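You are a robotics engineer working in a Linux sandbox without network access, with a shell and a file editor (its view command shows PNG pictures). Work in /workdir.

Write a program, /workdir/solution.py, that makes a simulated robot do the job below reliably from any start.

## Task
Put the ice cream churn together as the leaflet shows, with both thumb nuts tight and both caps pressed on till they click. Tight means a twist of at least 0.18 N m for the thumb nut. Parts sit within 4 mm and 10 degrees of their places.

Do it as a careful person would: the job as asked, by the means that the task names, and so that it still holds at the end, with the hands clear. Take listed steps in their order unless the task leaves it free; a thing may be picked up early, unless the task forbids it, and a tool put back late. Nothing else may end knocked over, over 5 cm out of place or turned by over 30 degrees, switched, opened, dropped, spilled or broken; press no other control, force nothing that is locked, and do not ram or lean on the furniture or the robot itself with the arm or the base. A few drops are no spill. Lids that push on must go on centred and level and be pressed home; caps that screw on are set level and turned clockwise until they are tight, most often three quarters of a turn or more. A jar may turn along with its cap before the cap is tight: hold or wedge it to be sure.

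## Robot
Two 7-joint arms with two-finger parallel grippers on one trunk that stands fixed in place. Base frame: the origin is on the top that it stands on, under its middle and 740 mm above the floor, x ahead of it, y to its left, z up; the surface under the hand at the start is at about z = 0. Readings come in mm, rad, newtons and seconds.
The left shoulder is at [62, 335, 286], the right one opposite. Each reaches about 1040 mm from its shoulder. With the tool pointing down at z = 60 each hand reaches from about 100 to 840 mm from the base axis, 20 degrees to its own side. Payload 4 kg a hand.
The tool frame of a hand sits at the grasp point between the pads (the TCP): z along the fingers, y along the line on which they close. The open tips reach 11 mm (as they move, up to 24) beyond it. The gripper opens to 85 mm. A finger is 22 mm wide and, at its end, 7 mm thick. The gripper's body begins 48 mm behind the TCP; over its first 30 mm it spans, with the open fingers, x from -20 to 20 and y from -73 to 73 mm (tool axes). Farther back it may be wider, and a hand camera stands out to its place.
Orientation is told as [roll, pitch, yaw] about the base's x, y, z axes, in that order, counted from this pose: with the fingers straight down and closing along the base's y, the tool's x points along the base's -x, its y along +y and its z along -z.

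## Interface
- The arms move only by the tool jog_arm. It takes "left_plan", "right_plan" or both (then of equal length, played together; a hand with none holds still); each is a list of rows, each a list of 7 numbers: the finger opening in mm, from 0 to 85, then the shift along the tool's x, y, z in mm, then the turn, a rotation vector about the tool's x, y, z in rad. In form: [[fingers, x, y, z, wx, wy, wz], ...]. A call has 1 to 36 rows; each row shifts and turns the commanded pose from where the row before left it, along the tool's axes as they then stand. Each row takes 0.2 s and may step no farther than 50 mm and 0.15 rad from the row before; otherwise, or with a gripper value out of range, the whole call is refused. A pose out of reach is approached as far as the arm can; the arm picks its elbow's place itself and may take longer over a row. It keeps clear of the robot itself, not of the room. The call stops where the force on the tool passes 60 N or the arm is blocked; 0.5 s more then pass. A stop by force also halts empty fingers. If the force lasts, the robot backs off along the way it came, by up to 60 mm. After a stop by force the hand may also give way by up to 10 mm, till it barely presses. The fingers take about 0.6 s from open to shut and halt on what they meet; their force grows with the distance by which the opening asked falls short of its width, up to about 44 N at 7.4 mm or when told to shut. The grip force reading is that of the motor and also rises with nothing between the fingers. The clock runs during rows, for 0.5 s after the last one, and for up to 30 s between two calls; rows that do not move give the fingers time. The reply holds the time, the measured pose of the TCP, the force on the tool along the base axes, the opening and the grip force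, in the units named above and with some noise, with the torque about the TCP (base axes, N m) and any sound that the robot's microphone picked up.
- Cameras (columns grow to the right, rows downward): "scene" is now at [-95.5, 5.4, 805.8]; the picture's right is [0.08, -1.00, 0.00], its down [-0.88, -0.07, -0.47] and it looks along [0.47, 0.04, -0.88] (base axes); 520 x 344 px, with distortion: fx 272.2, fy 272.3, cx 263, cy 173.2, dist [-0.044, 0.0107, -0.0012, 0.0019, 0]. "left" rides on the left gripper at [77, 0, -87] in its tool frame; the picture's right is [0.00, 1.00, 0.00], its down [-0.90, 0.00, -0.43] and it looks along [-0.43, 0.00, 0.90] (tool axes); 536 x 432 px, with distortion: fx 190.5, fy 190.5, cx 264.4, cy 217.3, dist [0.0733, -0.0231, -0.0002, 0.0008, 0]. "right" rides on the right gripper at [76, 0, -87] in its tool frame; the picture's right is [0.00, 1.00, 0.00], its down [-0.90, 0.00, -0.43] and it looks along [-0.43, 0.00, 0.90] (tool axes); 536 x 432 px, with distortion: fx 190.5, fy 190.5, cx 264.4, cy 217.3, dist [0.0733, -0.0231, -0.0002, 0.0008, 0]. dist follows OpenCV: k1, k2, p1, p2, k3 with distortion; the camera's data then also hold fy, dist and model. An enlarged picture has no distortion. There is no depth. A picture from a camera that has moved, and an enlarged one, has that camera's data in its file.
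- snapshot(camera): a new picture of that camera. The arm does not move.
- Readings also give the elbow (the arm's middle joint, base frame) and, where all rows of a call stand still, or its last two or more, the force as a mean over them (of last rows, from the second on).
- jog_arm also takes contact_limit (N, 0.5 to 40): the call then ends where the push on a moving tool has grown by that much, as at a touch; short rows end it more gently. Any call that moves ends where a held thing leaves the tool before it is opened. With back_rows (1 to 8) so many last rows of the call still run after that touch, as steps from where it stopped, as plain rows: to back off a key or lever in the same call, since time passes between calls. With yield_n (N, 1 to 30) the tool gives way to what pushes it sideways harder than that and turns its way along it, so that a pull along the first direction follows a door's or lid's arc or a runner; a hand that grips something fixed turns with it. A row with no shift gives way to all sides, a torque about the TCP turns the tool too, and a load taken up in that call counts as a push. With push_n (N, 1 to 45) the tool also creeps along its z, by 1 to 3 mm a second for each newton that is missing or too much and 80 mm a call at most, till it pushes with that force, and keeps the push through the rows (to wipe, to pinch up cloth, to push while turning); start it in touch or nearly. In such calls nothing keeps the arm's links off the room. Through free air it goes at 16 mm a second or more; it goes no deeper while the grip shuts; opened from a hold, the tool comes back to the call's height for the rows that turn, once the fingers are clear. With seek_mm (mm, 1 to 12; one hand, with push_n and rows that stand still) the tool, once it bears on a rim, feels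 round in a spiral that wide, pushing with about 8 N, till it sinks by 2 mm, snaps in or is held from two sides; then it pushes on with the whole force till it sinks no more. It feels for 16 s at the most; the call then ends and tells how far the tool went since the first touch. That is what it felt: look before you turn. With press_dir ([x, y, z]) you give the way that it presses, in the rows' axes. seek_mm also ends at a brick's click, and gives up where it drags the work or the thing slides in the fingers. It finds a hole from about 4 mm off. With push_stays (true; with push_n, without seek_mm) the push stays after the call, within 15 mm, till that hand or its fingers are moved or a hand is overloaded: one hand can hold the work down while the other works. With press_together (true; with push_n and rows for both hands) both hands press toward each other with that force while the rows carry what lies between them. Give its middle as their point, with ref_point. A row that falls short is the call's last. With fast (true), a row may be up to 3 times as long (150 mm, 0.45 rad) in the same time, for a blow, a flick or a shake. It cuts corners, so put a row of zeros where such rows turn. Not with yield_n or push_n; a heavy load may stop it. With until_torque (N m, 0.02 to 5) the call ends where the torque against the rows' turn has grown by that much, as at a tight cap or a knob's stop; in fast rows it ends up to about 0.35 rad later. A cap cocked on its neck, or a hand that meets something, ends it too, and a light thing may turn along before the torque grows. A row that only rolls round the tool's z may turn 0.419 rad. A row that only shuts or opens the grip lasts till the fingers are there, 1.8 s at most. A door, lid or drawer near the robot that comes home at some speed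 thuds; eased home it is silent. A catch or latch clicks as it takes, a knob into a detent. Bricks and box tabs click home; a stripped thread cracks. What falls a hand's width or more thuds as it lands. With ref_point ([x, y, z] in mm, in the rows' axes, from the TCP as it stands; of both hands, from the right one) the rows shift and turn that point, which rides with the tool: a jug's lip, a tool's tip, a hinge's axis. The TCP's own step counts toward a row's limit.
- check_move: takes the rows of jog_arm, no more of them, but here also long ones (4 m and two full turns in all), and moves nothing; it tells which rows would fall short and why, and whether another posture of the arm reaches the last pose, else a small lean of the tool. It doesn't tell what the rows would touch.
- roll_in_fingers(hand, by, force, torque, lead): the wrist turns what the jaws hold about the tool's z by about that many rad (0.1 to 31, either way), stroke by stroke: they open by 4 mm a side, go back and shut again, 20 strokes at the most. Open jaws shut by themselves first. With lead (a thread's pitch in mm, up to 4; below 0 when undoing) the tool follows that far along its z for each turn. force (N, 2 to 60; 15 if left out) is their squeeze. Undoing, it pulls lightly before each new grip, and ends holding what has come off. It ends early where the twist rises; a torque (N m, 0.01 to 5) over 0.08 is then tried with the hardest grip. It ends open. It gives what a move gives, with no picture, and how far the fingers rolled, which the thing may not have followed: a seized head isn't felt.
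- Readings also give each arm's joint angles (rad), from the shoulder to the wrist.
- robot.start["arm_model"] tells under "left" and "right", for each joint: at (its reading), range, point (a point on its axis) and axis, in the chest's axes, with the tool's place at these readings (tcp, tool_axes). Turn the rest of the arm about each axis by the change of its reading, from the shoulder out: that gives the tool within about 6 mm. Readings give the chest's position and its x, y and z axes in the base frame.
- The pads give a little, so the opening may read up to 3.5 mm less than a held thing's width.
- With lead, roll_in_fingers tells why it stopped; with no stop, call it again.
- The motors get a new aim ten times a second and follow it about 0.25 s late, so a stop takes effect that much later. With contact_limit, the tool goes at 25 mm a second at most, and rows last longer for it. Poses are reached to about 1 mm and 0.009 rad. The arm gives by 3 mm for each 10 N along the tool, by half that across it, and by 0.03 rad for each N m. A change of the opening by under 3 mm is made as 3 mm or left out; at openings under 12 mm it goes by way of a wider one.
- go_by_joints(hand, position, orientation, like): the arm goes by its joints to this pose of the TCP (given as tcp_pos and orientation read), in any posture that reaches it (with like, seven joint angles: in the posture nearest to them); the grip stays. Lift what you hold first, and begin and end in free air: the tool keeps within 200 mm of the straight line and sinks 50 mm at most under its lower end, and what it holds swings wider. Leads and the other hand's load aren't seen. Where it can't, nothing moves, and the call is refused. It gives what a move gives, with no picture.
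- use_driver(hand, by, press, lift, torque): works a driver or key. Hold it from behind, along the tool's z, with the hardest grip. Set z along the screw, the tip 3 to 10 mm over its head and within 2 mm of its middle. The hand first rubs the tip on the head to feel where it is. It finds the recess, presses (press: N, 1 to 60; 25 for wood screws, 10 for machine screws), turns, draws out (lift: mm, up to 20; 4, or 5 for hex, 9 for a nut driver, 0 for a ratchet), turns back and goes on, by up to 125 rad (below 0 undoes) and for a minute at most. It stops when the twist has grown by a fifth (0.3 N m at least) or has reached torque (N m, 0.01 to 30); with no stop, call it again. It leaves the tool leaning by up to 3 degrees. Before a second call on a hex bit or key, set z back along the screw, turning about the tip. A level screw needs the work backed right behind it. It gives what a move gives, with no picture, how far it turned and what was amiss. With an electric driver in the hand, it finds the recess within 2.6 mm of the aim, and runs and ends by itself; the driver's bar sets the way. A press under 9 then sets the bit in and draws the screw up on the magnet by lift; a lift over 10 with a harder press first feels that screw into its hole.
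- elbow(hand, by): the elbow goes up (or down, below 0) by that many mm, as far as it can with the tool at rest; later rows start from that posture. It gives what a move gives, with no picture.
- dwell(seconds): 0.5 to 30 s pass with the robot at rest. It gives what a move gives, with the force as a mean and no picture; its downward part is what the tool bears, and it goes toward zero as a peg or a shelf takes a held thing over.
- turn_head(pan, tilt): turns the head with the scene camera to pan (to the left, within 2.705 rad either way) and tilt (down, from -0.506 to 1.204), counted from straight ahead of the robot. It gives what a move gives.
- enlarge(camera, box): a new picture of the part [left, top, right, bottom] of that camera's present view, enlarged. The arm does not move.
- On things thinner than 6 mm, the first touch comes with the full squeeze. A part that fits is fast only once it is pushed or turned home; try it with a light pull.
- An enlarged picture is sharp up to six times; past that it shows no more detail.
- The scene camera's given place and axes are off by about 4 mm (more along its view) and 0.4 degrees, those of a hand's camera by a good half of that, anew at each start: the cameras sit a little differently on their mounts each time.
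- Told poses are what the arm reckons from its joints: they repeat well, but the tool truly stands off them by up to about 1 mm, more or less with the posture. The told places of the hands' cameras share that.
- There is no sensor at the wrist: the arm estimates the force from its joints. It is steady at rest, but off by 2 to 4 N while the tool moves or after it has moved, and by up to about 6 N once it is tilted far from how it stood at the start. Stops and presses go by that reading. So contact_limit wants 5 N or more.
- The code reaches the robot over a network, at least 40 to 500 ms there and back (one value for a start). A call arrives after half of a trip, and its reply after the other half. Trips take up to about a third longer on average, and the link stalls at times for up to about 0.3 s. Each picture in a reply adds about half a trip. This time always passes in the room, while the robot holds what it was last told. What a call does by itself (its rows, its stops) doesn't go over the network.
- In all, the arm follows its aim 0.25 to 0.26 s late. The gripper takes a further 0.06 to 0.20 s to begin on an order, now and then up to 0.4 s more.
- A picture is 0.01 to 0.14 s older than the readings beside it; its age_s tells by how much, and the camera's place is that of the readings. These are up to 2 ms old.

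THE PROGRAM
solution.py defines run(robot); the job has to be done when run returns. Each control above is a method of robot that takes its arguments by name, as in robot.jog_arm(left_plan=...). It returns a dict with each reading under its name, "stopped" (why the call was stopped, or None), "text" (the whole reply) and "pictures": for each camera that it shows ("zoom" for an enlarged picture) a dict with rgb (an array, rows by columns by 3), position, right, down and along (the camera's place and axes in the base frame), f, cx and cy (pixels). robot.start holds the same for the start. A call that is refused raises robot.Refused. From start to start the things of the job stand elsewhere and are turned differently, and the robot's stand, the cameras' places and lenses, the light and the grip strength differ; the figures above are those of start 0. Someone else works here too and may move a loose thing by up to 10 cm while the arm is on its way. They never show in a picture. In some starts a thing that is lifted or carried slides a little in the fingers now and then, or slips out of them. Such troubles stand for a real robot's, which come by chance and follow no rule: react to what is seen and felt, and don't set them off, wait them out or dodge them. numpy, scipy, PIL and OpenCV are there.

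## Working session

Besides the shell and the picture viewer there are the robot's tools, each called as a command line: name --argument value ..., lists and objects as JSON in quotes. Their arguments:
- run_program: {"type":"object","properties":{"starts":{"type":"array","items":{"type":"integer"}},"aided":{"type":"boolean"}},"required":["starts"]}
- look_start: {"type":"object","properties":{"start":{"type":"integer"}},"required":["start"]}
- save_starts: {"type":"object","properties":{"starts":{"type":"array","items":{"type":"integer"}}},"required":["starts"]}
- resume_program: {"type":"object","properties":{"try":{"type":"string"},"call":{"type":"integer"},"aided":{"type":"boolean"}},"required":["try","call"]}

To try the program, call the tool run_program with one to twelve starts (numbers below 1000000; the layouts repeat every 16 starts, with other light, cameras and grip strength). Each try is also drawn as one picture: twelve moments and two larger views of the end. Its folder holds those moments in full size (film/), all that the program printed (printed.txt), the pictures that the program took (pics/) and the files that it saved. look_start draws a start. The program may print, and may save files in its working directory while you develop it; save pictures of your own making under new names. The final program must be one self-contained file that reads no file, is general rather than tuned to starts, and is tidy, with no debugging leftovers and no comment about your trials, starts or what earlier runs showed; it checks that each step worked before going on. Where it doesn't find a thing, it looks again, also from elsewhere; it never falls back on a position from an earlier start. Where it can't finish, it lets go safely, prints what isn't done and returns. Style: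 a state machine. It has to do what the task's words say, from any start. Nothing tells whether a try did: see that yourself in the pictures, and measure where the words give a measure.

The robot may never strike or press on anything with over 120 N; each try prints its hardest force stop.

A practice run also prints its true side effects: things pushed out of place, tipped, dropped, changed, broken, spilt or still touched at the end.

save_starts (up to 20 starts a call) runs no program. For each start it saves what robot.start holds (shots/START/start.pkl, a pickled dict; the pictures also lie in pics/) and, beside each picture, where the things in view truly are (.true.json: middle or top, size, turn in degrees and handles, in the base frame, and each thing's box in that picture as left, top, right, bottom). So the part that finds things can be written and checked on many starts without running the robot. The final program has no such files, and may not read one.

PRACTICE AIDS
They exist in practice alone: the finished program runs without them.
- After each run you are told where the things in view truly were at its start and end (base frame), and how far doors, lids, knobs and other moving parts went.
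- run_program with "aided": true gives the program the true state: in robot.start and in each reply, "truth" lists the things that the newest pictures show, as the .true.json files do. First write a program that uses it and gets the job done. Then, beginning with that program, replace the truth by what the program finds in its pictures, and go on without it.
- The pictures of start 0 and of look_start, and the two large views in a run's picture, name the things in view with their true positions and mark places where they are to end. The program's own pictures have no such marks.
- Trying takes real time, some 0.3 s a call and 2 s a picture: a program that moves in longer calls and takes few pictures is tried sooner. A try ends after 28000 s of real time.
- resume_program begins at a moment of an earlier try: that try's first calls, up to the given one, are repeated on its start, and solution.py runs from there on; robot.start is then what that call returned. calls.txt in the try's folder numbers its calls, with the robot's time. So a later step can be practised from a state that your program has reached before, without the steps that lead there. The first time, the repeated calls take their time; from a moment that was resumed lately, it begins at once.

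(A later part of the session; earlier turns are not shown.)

View /workdir/pics/all_scene.png

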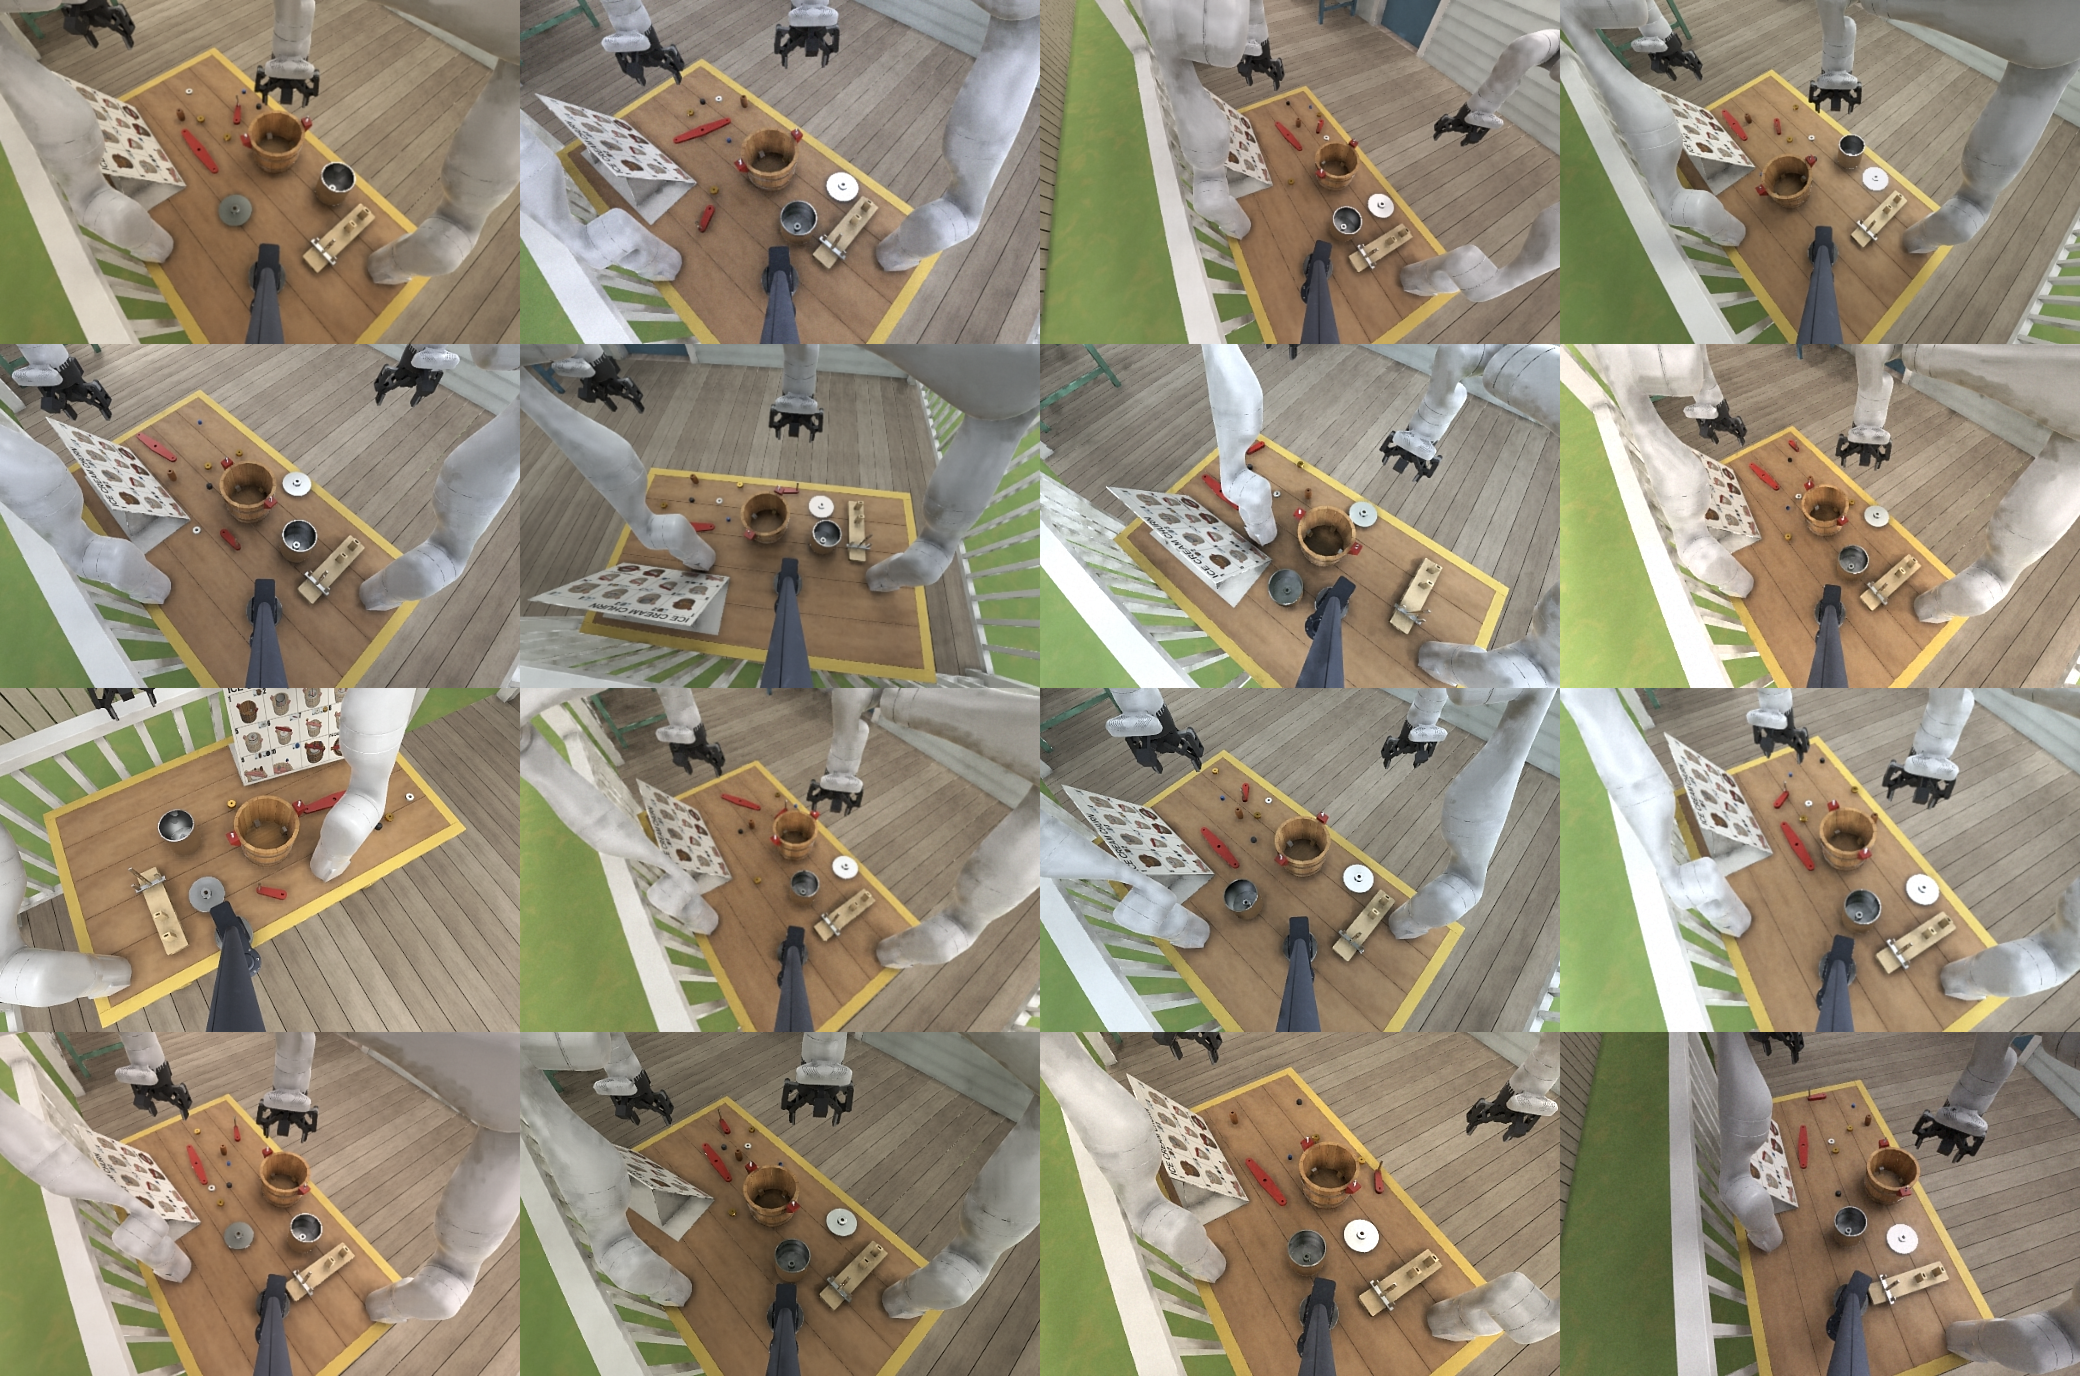

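```bash
cd /workdir; cat > solution.py <<'E'
import numpy as np
def run(robot):
    r=robot.turn_head(pan=-0.72,tilt=0.8)
    print(r['text'])
    print(r['pictures'].keys())
    r=robot.snapshot(camera='scene')
    p=r['pictures']['scene']
    def proj(X):
        d=np.array(X)-p['position']
        return p['cx']+p['f']*d@p['right']/(d@p['along']),p['cy']+p['f']*d@p['down']/(d@p['along'])
    u,v=proj([487,-463,133])
    print(u,v)
    r=robot.enlarge(camera='scene',box=[int(u-90),int(v-70),int(u+90),int(v+70)])
    print(r['text'])
    print({k:(v if k!='rgb' else v.shape) for k,v in r['pictures']['zoom'].items()})
    print([a for a in dir(robot) if not a.startswith('_')])
E
```

```text
(no output)
```

run_program --starts '[8]' --aided true

```text
start 8: the program ran to its end; ended at 2 s after 3 calls; force stops 0; side effects: none; picture: runs/003_start8/film.png
truly, at the start (base frame, mm): churn tub middle [209.0, -209.0, 81.0], turned -90.0 degrees; cream can middle [331.0, 11.0, 53.0], turned -178.0 degrees; dasher shaft middle [235.0, 150.0, 83.0], turned -90.0 degrees; can lid middle [142.0, 20.0, 13.0], turned 92.0 degrees; wooden scraper middle [70.0, 150.0, 51.0], turned -90.0 degrees; wooden scraper middle [130.0, 150.0, 51.0], turned -90.0 degrees; bridge bar middle [238.0, -477.0, 5.0], turned -96.0 degrees; bearing collar middle [131.0, -707.0, 4.0], turned -178.0 degrees; crank arm middle [60.0, -146.0, 37.0], turned 50.0 degrees; crank grip middle [301.0, -665.0, 25.0], turned 67.0 degrees; thumb nut middle [377.0, -172.0, 8.0], turned 63.0 degrees; thumb nut middle [99.0, -595.0, 8.0], turned -14.0 degrees; shaft cap middle [90.0, -547.0, 9.0], turned 124.0 degrees; grip cap middle [171.0, -533.0, 8.0], turned 124.0 degrees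; leaflet middle [487.0, -463.0, 133.0], turned -99.0 degrees
truly, at the end (base frame, mm): churn tub middle [209.0, -209.0, 81.0], turned -90.0 degrees; cream can middle [331.0, 11.0, 53.0], turned -178.0 degrees; can lid middle [142.0, 20.0, 13.0], turned 92.0 degrees; bridge bar middle [238.0, -477.0, 5.0], turned -96.0 degrees; bearing collar middle [131.0, -707.0, 4.0], turned -178.0 degrees; crank arm middle [60.0, -146.0, 37.0], turned 50.0 degrees; crank grip middle [301.0, -665.0, 25.0], turned 67.0 degrees; thumb nut middle [377.0, -172.0, 8.0], turned 63.0 degrees; thumb nut middle [99.0, -595.0, 8.0], turned -14.0 degrees; shaft cap middle [90.0, -547.0, 9.0], turned 124.0 degrees; grip cap middle [171.0, -533.0, 8.0], turned 124.0 degrees; leaflet middle [487.0, -463.0, 133.0], turned -99.0 degrees
clock: 1.3
left_tcp_pos: [543.2, -24.7, 312.0]
left_orientation: [0.0, 0.0, 0.002]
left_wrist_force: [-0.2, 0.2, 1.1]
left_wrist_torque: [-0.11, 0.0, -0.02]
left_finger_gap: 85.0
left_gripper_force: 0.1
left_joint angles: [0.578, 0.756, -0.155, 0.731, 0.106, 1.66, 2.459]
left_elbow: [304.1, 178.2, 593.2]
right_tcp_pos: [411.8, -472.1, 329.4]
right_orientation: [0.002, 0.0, 0.0]
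right_wrist_force: [0.1, 0.4, 0.1]
right_wrist_torque: [-0.03, 0.0, 0.01]
right_finger_gap: 85.0
right_gripper_force: 0.1
right_joint angles: [0.386, 0.225, 0.976, 1.62, -0.19, 1.398, -2.531]
right_elbow: [155.0, -300.0, 695.1]
chest position: [0.0, -0.2, 285.8]
chest axes: [[1.0, 0.0, 0.0], [0.0, 1.0, 0.0], [0.0, 0.0, 1.0]]
head pan, tilt: [-0.719, 0.798]
dict_keys([])
240.65210029260942 166.3783234112641
2.45 times; it has an f, cx and cy of its own
{'position': array([-98.7, -53.9, 826.9]), 'right': array([-0.6594, -0.7518,  0.    ]), 'down': array([-0.5382,  0.4721, -0.6982]), 'along': array([ 0.5249, -0.4604, -0.7159]), 'f': 691.6, 'cx': 317.7, 'cy': 190.9, 'age_s': 0.022, 'rgb': (347, 520, 3)}
['Refused', 'start']
```

```bash
cd /workdir; ls -R runs/003_start8; cat runs/003_start8/calls.txt
```

```text
runs/003_start8:
calls.txt
film
film.png
pics
printed.txt
solution.py

runs/003_start8/film:
00_0s.png
01_0s.png
02_0s.png
03_1s.png
04_1s.png
05_1s.png
06_1s.png
07_1s.png
08_1s.png
09_2s.png
10_2s.png
11_2s.png

runs/003_start8/pics:
000_left.json
000_left.png
000_right.json
000_right.png
000_scene.json
000_scene.png
002_scene.json
002_scene.png
003_zoom.json
003_zoom.png
1 1.3 s turn_head
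2 1.5 s snapshot
3 1.6 s enlarge
```

View /workdir/runs/003_start8/film.png

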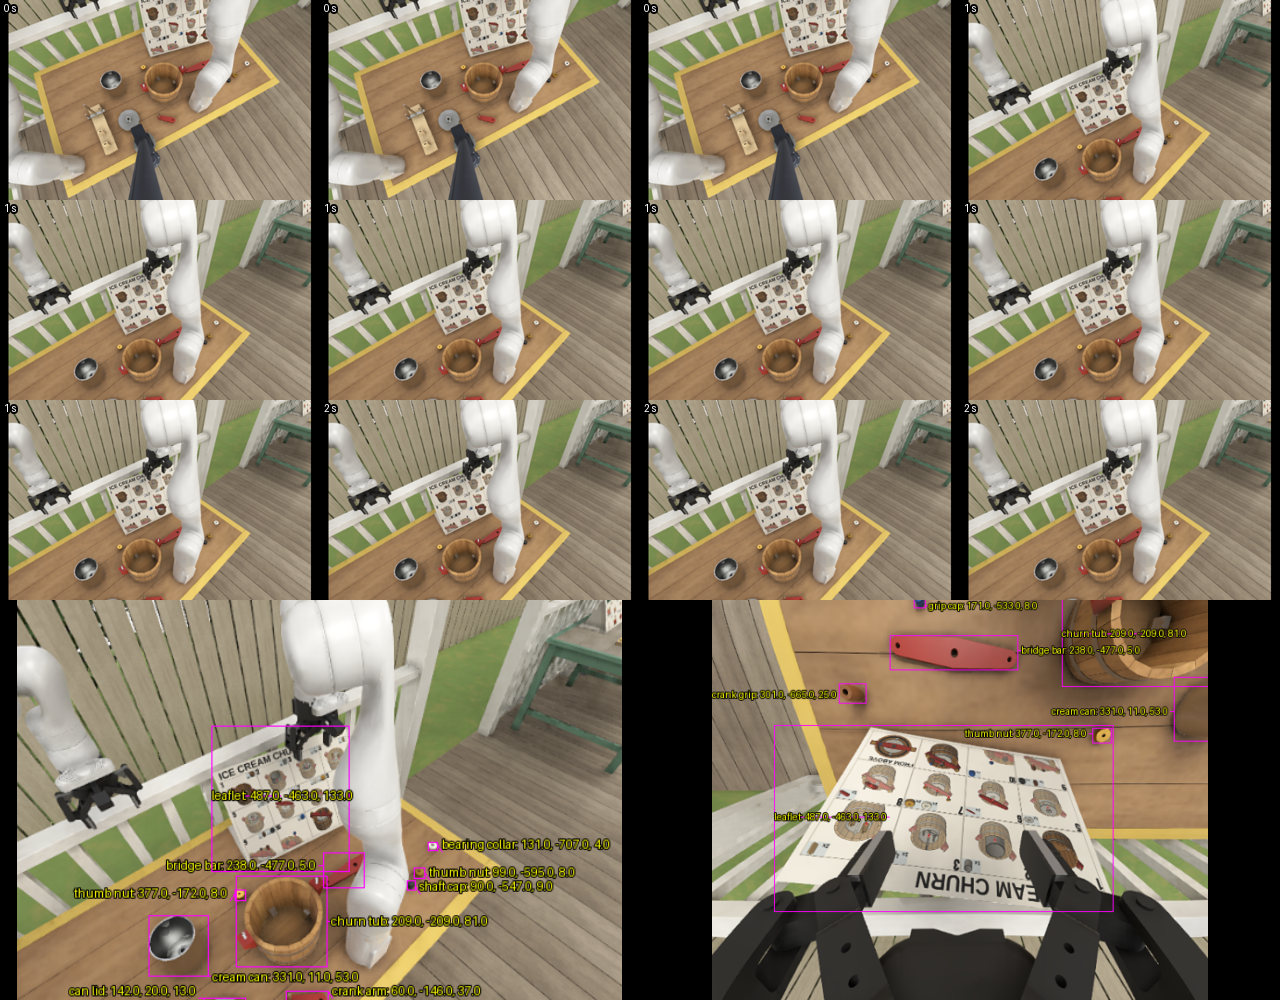

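```bash
cd /workdir; cat > lib0.py <<'E'
import numpy as np, cv2
from scipy.spatial.transform import Rotation as Rot
R0=np.diag([-1.,1,-1])
def ori2R(o): return Rot.from_euler('xyz',o).as_matrix()@R0
def R2ori(R): return Rot.from_matrix(R@R0).as_euler('xyz')
def down(yaw,pitch=0,roll=0): return ori2R([roll,pitch,yaw])
def proj(p,X):
    d=np.asarray(X,float)-p['position']
    z=d@p['along']; x=d@p['right']/z; y=d@p['down']/z
    if 'dist' in p:
        k1,k2,p1,p2,k3=p['dist']; r2=x*x+y*y; s=1+k1*r2+k2*r2*r2+k3*r2**3
        x,y=x*s+2*p1*x*y+p2*(r2+2*x*x),y*s+p1*(r2+2*y*y)+2*p2*x*y
    return np.stack([p['cx']+p['f']*x,p['cy']+p.get('fy',p['f'])*y],-1)
class Arm:
    def __init__(s,robot,name):
        s.robot=robot; s.name=name; s.read(robot.start); s.g=85
    def read(s,r):
        s.r=r; n=s.name
        s.p=np.array(r[n+'_tcp_pos'],float); s.R=ori2R(r[n+'_orientation']); s.F=np.array(r[n+'_wrist_force']); s.gap=r[n+'_finger_gap']; s.q=np.array(r[n+'_joint angles'])
    def jog(s,rows,**k):
        r=s.robot.jog_arm(**{s.name+'_plan':[[float(x) for x in w] for w in rows]},**k); s.read(r)
        if r['stopped']: print('STOPPED',r['stopped'])
        return r
    def rows(s,p,R,step=45,turn=0.14):
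        p=np.asarray(p,float)
        w=Rot.from_matrix(s.R.T@R).as_rotvec()
        n=max(1,int(np.ceil(max(np.linalg.norm(p-s.p)/step,np.linalg.norm(w)/turn))))
        rows=[];Rc=s.R
        for i in range(n):
            rows.append([s.g,*(Rc.T@(p-s.p)/n),*(w/n)]); Rc=Rc@Rot.from_rotvec(w/n).as_matrix()
        return rows
    def move(s,p,R=None,step=45,**k):
        R=s.R if R is None else R
        rows=s.rows(p,R,step)
        while rows:
            r=s.jog(rows[:36],**k); rows=rows[36:]
            if r['stopped']: break
        print(s.name,'move',np.round(p,1),'err',np.round(s.p-p,1),np.round(Rot.from_matrix(s.R@R.T).as_rotvec(),3),'F',s.F,'q',s.q)
        return r
    def grip(s,g):
        s.g=g; return s.jog([[g,0,0,0,0,0,0]])
    def zoom(s,X,half,pic=None):
        if pic is None: pic=s.robot.snapshot(camera=s.name)['pictures'][s.name]
        u,v=proj(pic,X); d=np.linalg.norm(np.array(X)-pic['position'])
        h=half*pic['f']/d
        box=[max(0,int(u-h*1.24)),max(0,int(v-h)),min(536,int(u+h*1.24)),min(432,int(v+h))]
        return s.robot.enlarge(camera=s.name,box=box)['pictures']['zoom']
E
cat > ex.py <<'E'
def run(robot):
    a=Arm(robot,'right')
    r=a.move([330,-440,300],down(-0.16,-0.9))
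    print(r['text']); print(r['pictures'].keys())
    pic=robot.snapshot(camera='right')['pictures']['right']
    th=np.radians(-99); ex=np.array([np.cos(th),np.sin(th),0]); ey=np.array([-np.sin(th),np.cos(th),0])
    c=np.array([487,-463,133.])
    for j in (1,0,-1):
      for i in (-1.5,-0.5,0.5,1.5):
        X=c+ex*i*100+np.array([0,0,1])*(j*72-15)+ey*(j*42-25)
        try: a.zoom(X,62,pic)
        except robot.Refused as e: print(e)
E
cat lib0.py ex.py > solution.py
```

```text
(no output)
```

run_program --starts '[8]' --aided true

```text
start 8: the program ran to its end; ended at 4 s after 14 calls; force stops 0; side effects: none; picture: runs/004_start8/film.png
truly, at the start (base frame, mm): churn tub middle [209.0, -209.0, 81.0], turned -90.0 degrees; cream can middle [331.0, 11.0, 53.0], turned -178.0 degrees; dasher shaft middle [235.0, 150.0, 83.0], turned -90.0 degrees; can lid middle [142.0, 20.0, 13.0], turned 92.0 degrees; wooden scraper middle [70.0, 150.0, 51.0], turned -90.0 degrees; wooden scraper middle [130.0, 150.0, 51.0], turned -90.0 degrees; bridge bar middle [238.0, -477.0, 5.0], turned -96.0 degrees; bearing collar middle [131.0, -707.0, 4.0], turned -178.0 degrees; crank arm middle [60.0, -146.0, 37.0], turned 50.0 degrees; crank grip middle [301.0, -665.0, 25.0], turned 67.0 degrees; thumb nut middle [377.0, -172.0, 8.0], turned 63.0 degrees; thumb nut middle [99.0, -595.0, 8.0], turned -14.0 degrees; shaft cap middle [90.0, -547.0, 9.0], turned 124.0 degrees; grip cap middle [171.0, -533.0, 8.0], turned 124.0 degrees; leaflet middle [487.0, -463.0, 133.0], turned -99.0 degrees
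truly, at the end (base frame, mm): churn tub middle [209.0, -209.0, 81.0], turned -90.0 degrees; cream can middle [331.0, 11.0, 53.0], turned -178.0 degrees; dasher shaft middle [235.0, 150.0, 83.0], turned -90.0 degrees; can lid middle [142.0, 20.0, 13.0], turned 92.0 degrees; wooden scraper middle [70.0, 150.0, 51.0], turned -90.0 degrees; wooden scraper middle [130.0, 150.0, 51.0], turned -90.0 degrees; bridge bar middle [238.0, -477.0, 5.0], turned -96.0 degrees; crank arm middle [60.0, -146.0, 37.0], turned 50.0 degrees; crank grip middle [301.0, -665.0, 25.0], turned 67.0 degrees; thumb nut middle [377.0, -172.0, 8.0], turned 63.0 degrees; leaflet middle [487.0, -463.0, 133.0], turned -99.0 degrees
right move [ 330 -440  300] err [ 6.9 -2.5  3.4] [0.006 0.081 0.012] F [0.7 0.3 0. ] q [ 0.079 -0.592  0.471  2.529  0.159  0.351 -2.983]
clock: 2.0
left_tcp_pos: [543.2, -24.7, 311.9]
left_orientation: [0.0, 0.0, 0.002]
left_wrist_force: [0.4, -0.3, 1.3]
left_wrist_torque: [-0.12, 0.14, 0.05]
left_finger_gap: 85.0
left_gripper_force: 0.1
left_joint angles: [0.578, 0.756, -0.155, 0.731, 0.106, 1.66, 2.459]
left_elbow: [304.1, 178.2, 593.2]
right_tcp_pos: [336.9, -442.5, 303.4]
right_orientation: [-0.009, -0.819, -0.141]
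right_wrist_force: [0.7, 0.3, 0.0]
right_wrist_torque: [-0.17, 0.04, 0.04]
right_finger_gap: 85.0
right_gripper_force: 0.1
right_joint angles: [0.079, -0.592, 0.471, 2.529, 0.159, 0.351, -2.983]
right_elbow: [-170.8, -354.0, 637.0]
right hand out of reach, approached as far as the arm can: row 7 (row 7: joint 4 at its end (1 is at the shoulder); short by 8.0 mm and 0.087 rad)
right joints allow a turn about the tool's z of: [1.396, -6.283]
chest position: [0.0, -0.2, 285.8]
chest axes: [[1.0, -0.0001, 0.0], [0.0001, 1.0, 0.0], [0.0, 0.0, 1.0]]
head pan, tilt: [-0.485, 1.201]
dict_keys([])
```

```bash
cd /workdir; cat > mont.py <<'E'
import sys,glob
from PIL import Image, ImageDraw
out=sys.argv[1]; cols=int(sys.argv[2]); files=sys.argv[3:]
ims=[Image.open(f).convert('RGB') for f in files]
w=max(i.width for i in ims); h=max(i.height for i in ims)
rows=(len(ims)+cols-1)//cols
W=Image.new('RGB',(w*cols,h*rows))
d=ImageDraw.Draw(W)
for k,i in enumerate(ims):
    W.paste(i,(w*(k%cols),h*(k//cols))); d.text((w*(k%cols)+2,h*(k//cols)+2),files[k].split('/')[-1][:-4],fill=(255,255,0))
W.save(out)
E
ls runs/004_start8/pics | grep png; python3 mont.py pics/m.png 4 runs/004_start8/pics/*zoom.png
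```

```text
000_left.png
000_right.png
000_scene.png
002_right.png
003_zoom.png
004_zoom.png
005_zoom.png
006_zoom.png
007_zoom.png
008_zoom.png
009_zoom.png
010_zoom.png
011_zoom.png
012_zoom.png
013_zoom.png
014_zoom.png
```

View /workdir/pics/m.png

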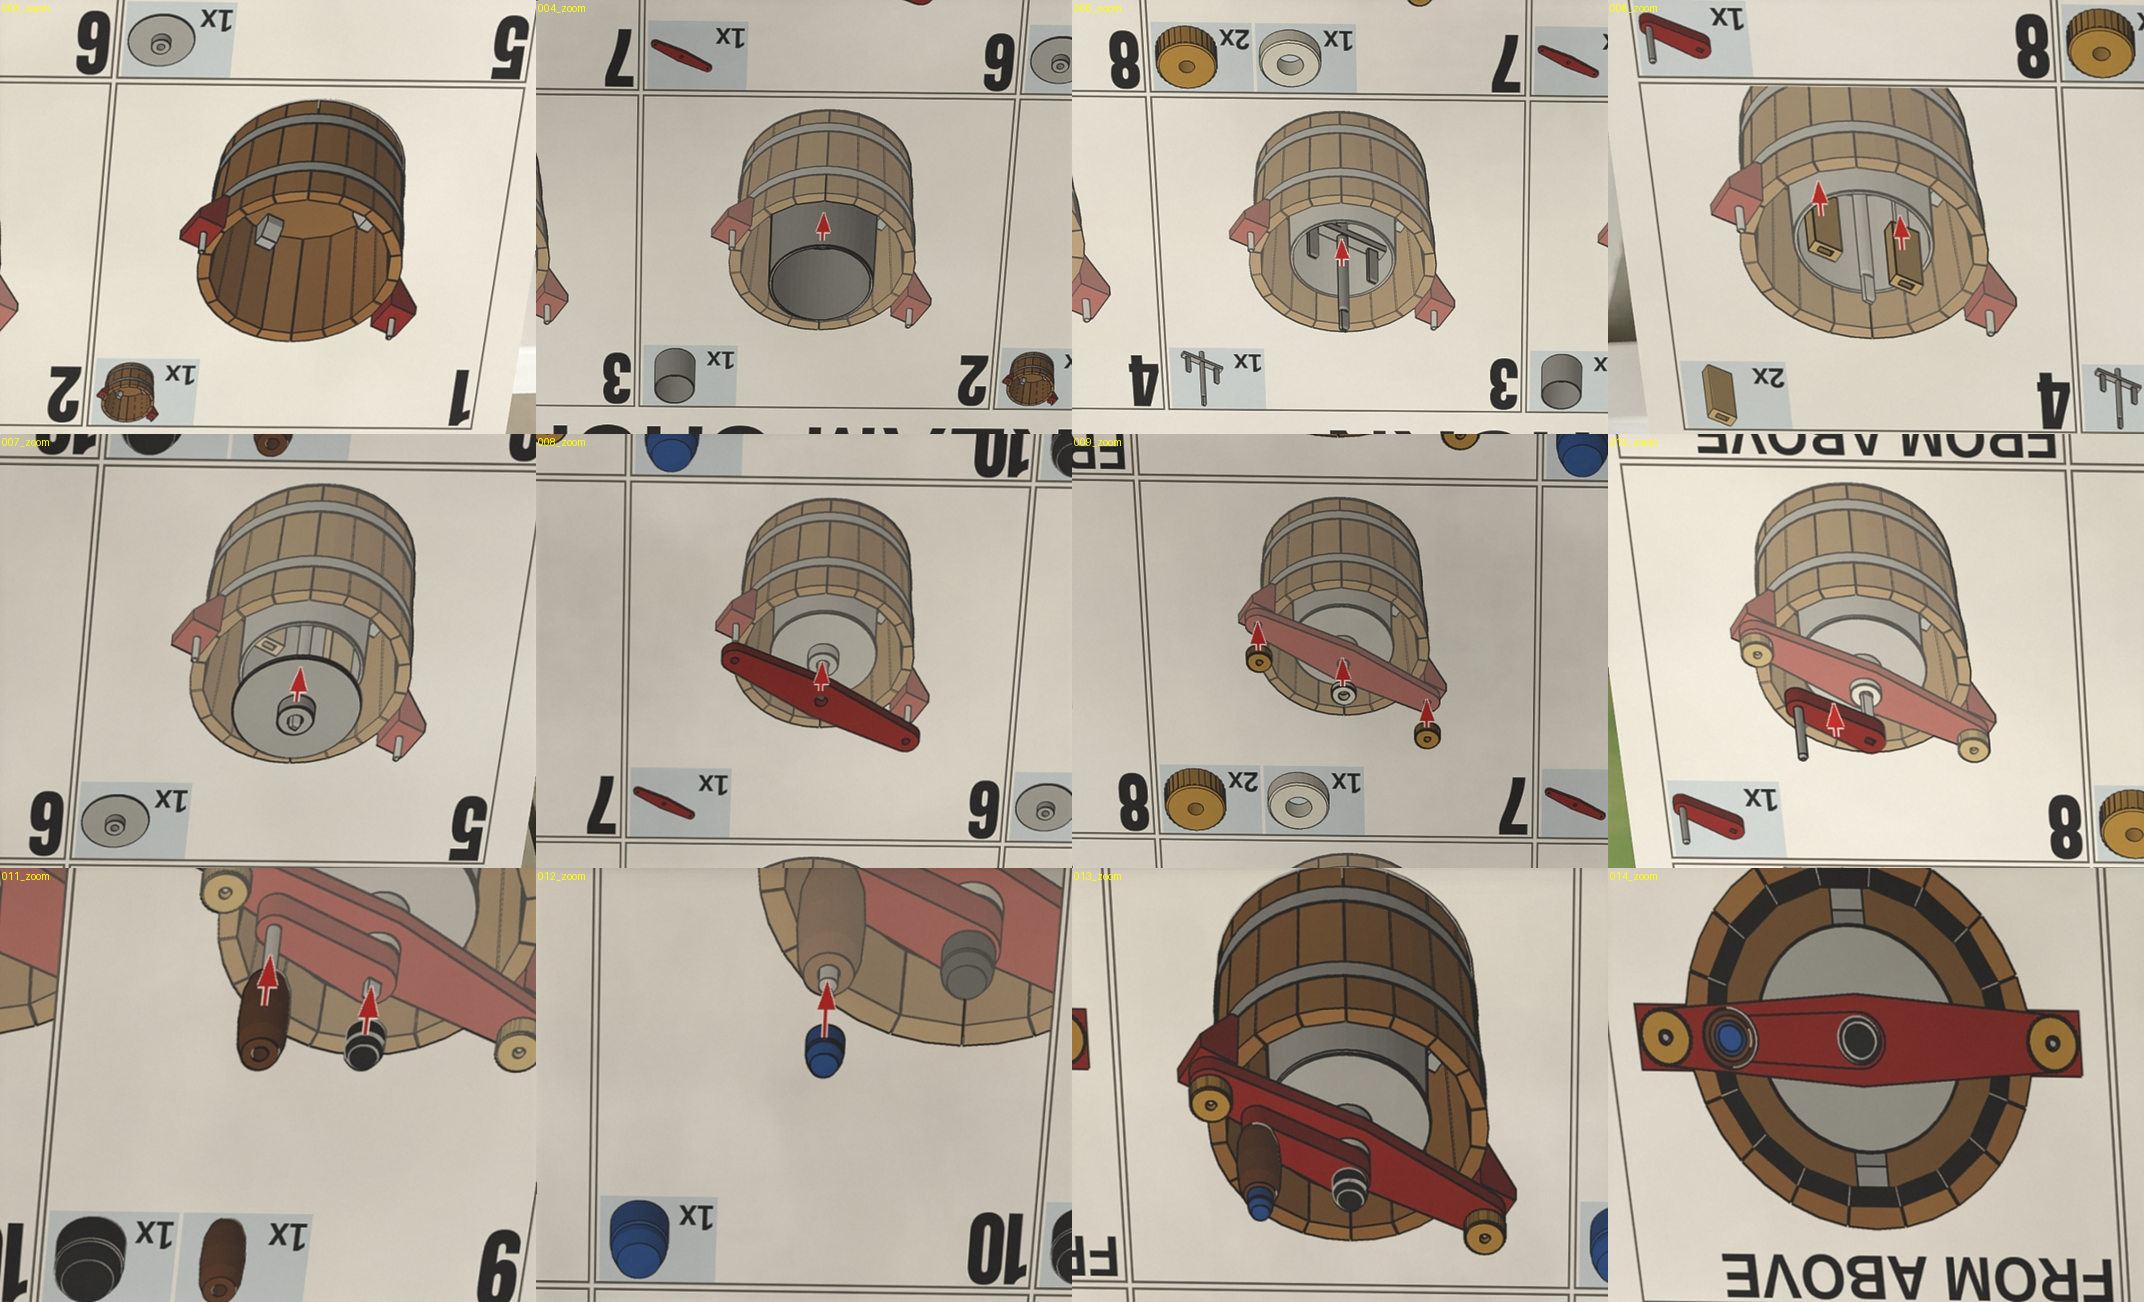

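```bash
cd /workdir; cat > ex.py <<'E'
def run(robot):
    a=Arm(robot,'right')
    r=a.move([345,-440,300],down(-0.16,-0.8))
    pic=robot.snapshot(camera='right')['pictures']['right']
    th=np.radians(-99); ex=np.array([np.cos(th),np.sin(th),0]); ey=np.array([-np.sin(th),np.cos(th),0])
    c=np.array([487,-463,133.])
    for j,i in ((1,-1.5),(1,-.5),(1,.5),(1,1.5),(0,-1.5),(0,-.5),(0,.5),(0,1.5),(-1,-1.5),(-1,-.5),(-1,.5),(-1,1.5)):
        X=c+ex*i*100+np.array([0,0,1])*(j*72-15)+ey*(j*42-25)
        try: a.zoom(X,38,pic)
        except robot.Refused as e: print(e)
    robot.enlarge(camera='right',box=[20,20,516,400])
E
cat lib0.py ex.py > solution.py
```

```text
(no output)
```

run_program --starts '[8]'

```text
start 8: the program ran to its end; ended at 4 s after 15 calls; force stops 0; side effects: none; picture: runs/005_start8/film.png
truly, at the start (base frame, mm): churn tub middle [209.0, -209.0, 81.0], turned -90.0 degrees; cream can middle [331.0, 11.0, 53.0], turned -178.0 degrees; dasher shaft middle [235.0, 150.0, 83.0], turned -90.0 degrees; can lid middle [142.0, 20.0, 13.0], turned 92.0 degrees; wooden scraper middle [70.0, 150.0, 51.0], turned -90.0 degrees; wooden scraper middle [130.0, 150.0, 51.0], turned -90.0 degrees; bridge bar middle [238.0, -477.0, 5.0], turned -96.0 degrees; bearing collar middle [131.0, -707.0, 4.0], turned -178.0 degrees; crank arm middle [60.0, -146.0, 37.0], turned 50.0 degrees; crank grip middle [301.0, -665.0, 25.0], turned 67.0 degrees; thumb nut middle [377.0, -172.0, 8.0], turned 63.0 degrees; thumb nut middle [99.0, -595.0, 8.0], turned -14.0 degrees; shaft cap middle [90.0, -547.0, 9.0], turned 124.0 degrees; grip cap middle [171.0, -533.0, 8.0], turned 124.0 degrees; leaflet middle [487.0, -463.0, 133.0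], turned -99.0 degrees
truly, at the end (base frame, mm): churn tub middle [209.0, -209.0, 81.0], turned -90.0 degrees; cream can middle [331.0, 11.0, 53.0], turned -178.0 degrees; dasher shaft middle [235.0, 150.0, 83.0], turned -90.0 degrees; can lid middle [142.0, 20.0, 13.0], turned 92.0 degrees; wooden scraper middle [70.0, 150.0, 51.0], turned -90.0 degrees; wooden scraper middle [130.0, 150.0, 51.0], turned -90.0 degrees; bridge bar middle [238.0, -477.0, 5.0], turned -96.0 degrees; crank arm middle [60.0, -146.0, 37.0], turned 50.0 degrees; crank grip middle [301.0, -665.0, 25.0], turned 67.0 degrees; thumb nut middle [377.0, -172.0, 8.0], turned 63.0 degrees; leaflet middle [487.0, -463.0, 133.0], turned -99.0 degrees
right move [ 345 -440  300] err [ 0.5 -0.4  0.4] [-0.002  0.001 -0.004] F [ 0.  -0.7  0.1] q [ 0.058 -0.539  0.436  2.519  0.126  0.337 -2.991]
```

```bash
cd /workdir; python3 mont.py pics/m.png 4 $(ls runs/005_start8/pics/*zoom.png | head -12 | tac); python3 -c "
from PIL import Image
Image.open('pics/m.png').rotate(180).save('pics/m.png')"
```

```text
(no output)
```

View /workdir/pics/m.png

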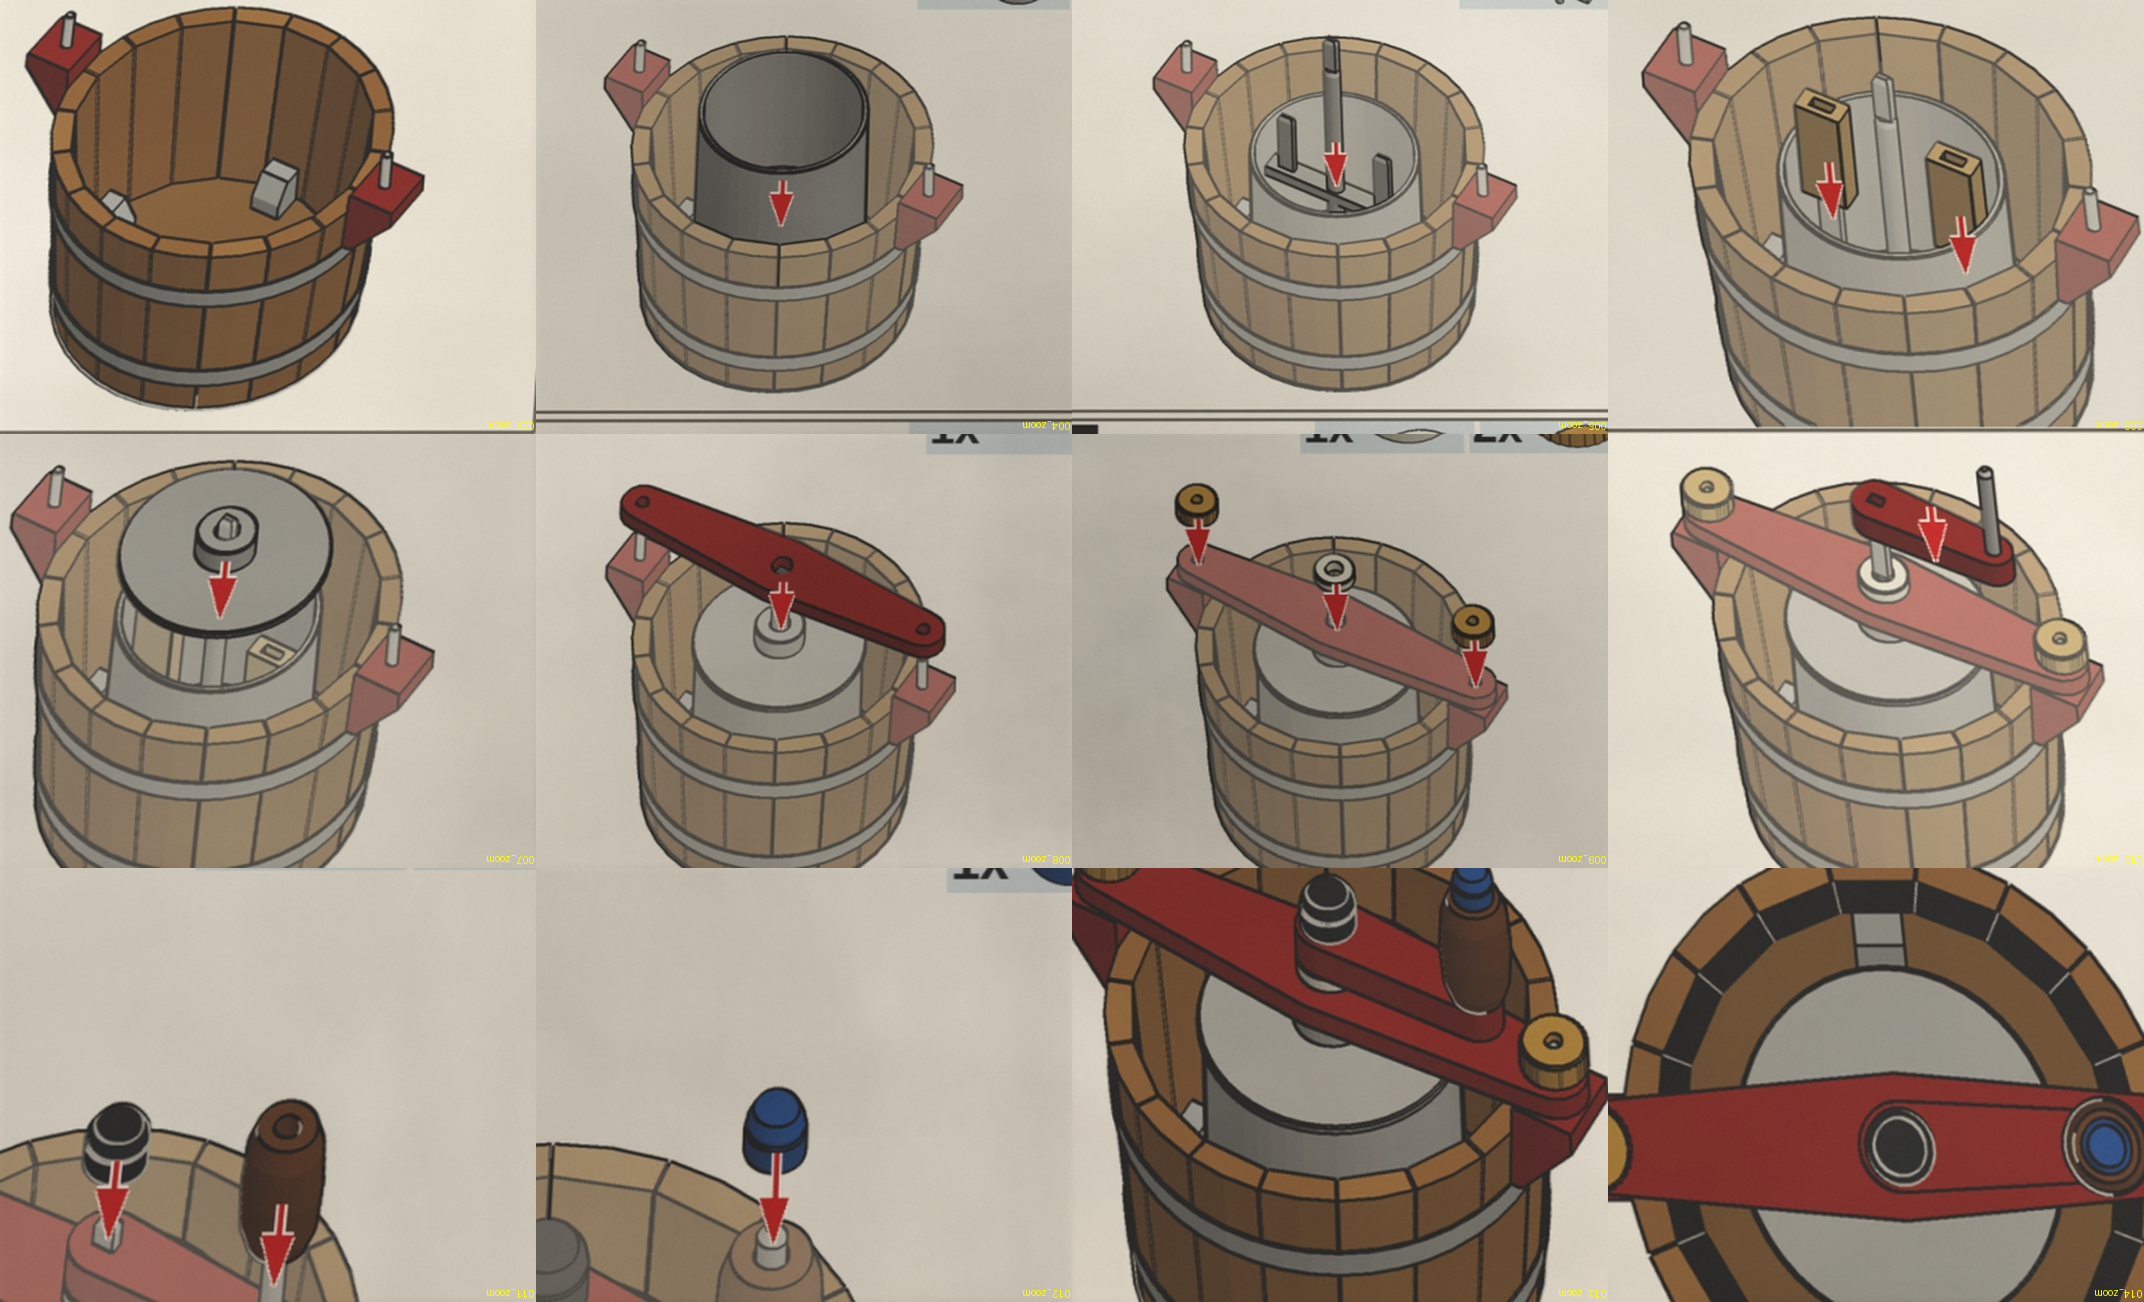

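```bash
cd /workdir; cat >> lib0.py <<'E'
CAM=np.array([77,0,-87.])
def truth(robot):
    T={}
    for t in robot.start['truth']:
        T.setdefault(t['name'],[]).append(t)
    return T
def campose(X,d,R,dirt=(0,0,1)):
    v=np.array(dirt,float); v/=np.linalg.norm(v)
    return np.array(X,float)-R@(v*d)-R@CAM
E
cat > ex.py <<'E'
def run(robot):
    print(robot.start['truth'])
    a=Arm(robot,'right')
    def shot(X,d,yaw,half,pitch=0,dirt=(0,0,1)):
        R=down(yaw,pitch); p=campose(X,d,R,dirt)
        r=a.move(p,R)
        a.zoom(X,half)
    # tub
    shot([414,6,130],260,0.0,130)
    shot([414,6,20],300,0.0,80)
    th=np.radians(114); e=np.array([np.cos(th),np.sin(th),0])
    shot(np.array([414,6,150])+e*100,150,0,35)
    shot(np.array([414,6,150])+e*100,200,0,35,0,(-.8,0,1))
    a.move([400,-100,300])
    # can
    shot([286,-184,106],180,0.0,65)
    shot([286,-184,10],250,0.0,55)
    shot([286,-184,60],280,0.0,70,0,(-.4,0,1))
    a.move([300,-200,300])
    # rack
    shot([140,-210,50],330,0.0,140)
    shot([81,-152,167],170,0.785,50)
    a.move(a.p+[0,0,40])
    shot([81,-152,90],290,2.356,100,0,(-.75,0,1))
    pic=robot.snapshot(camera='right')['pictures']['right']
    a.zoom([81,-152,150],40,pic); a.zoom([81,-152,50],55,pic)
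    shot([177,-247,60],200,2.356,50,0,(-.75,0,1))
    shot([177,-247,79],150,2.356,45,0)
E
cat lib0.py ex.py > solution.py
```

```text
(no output)
```

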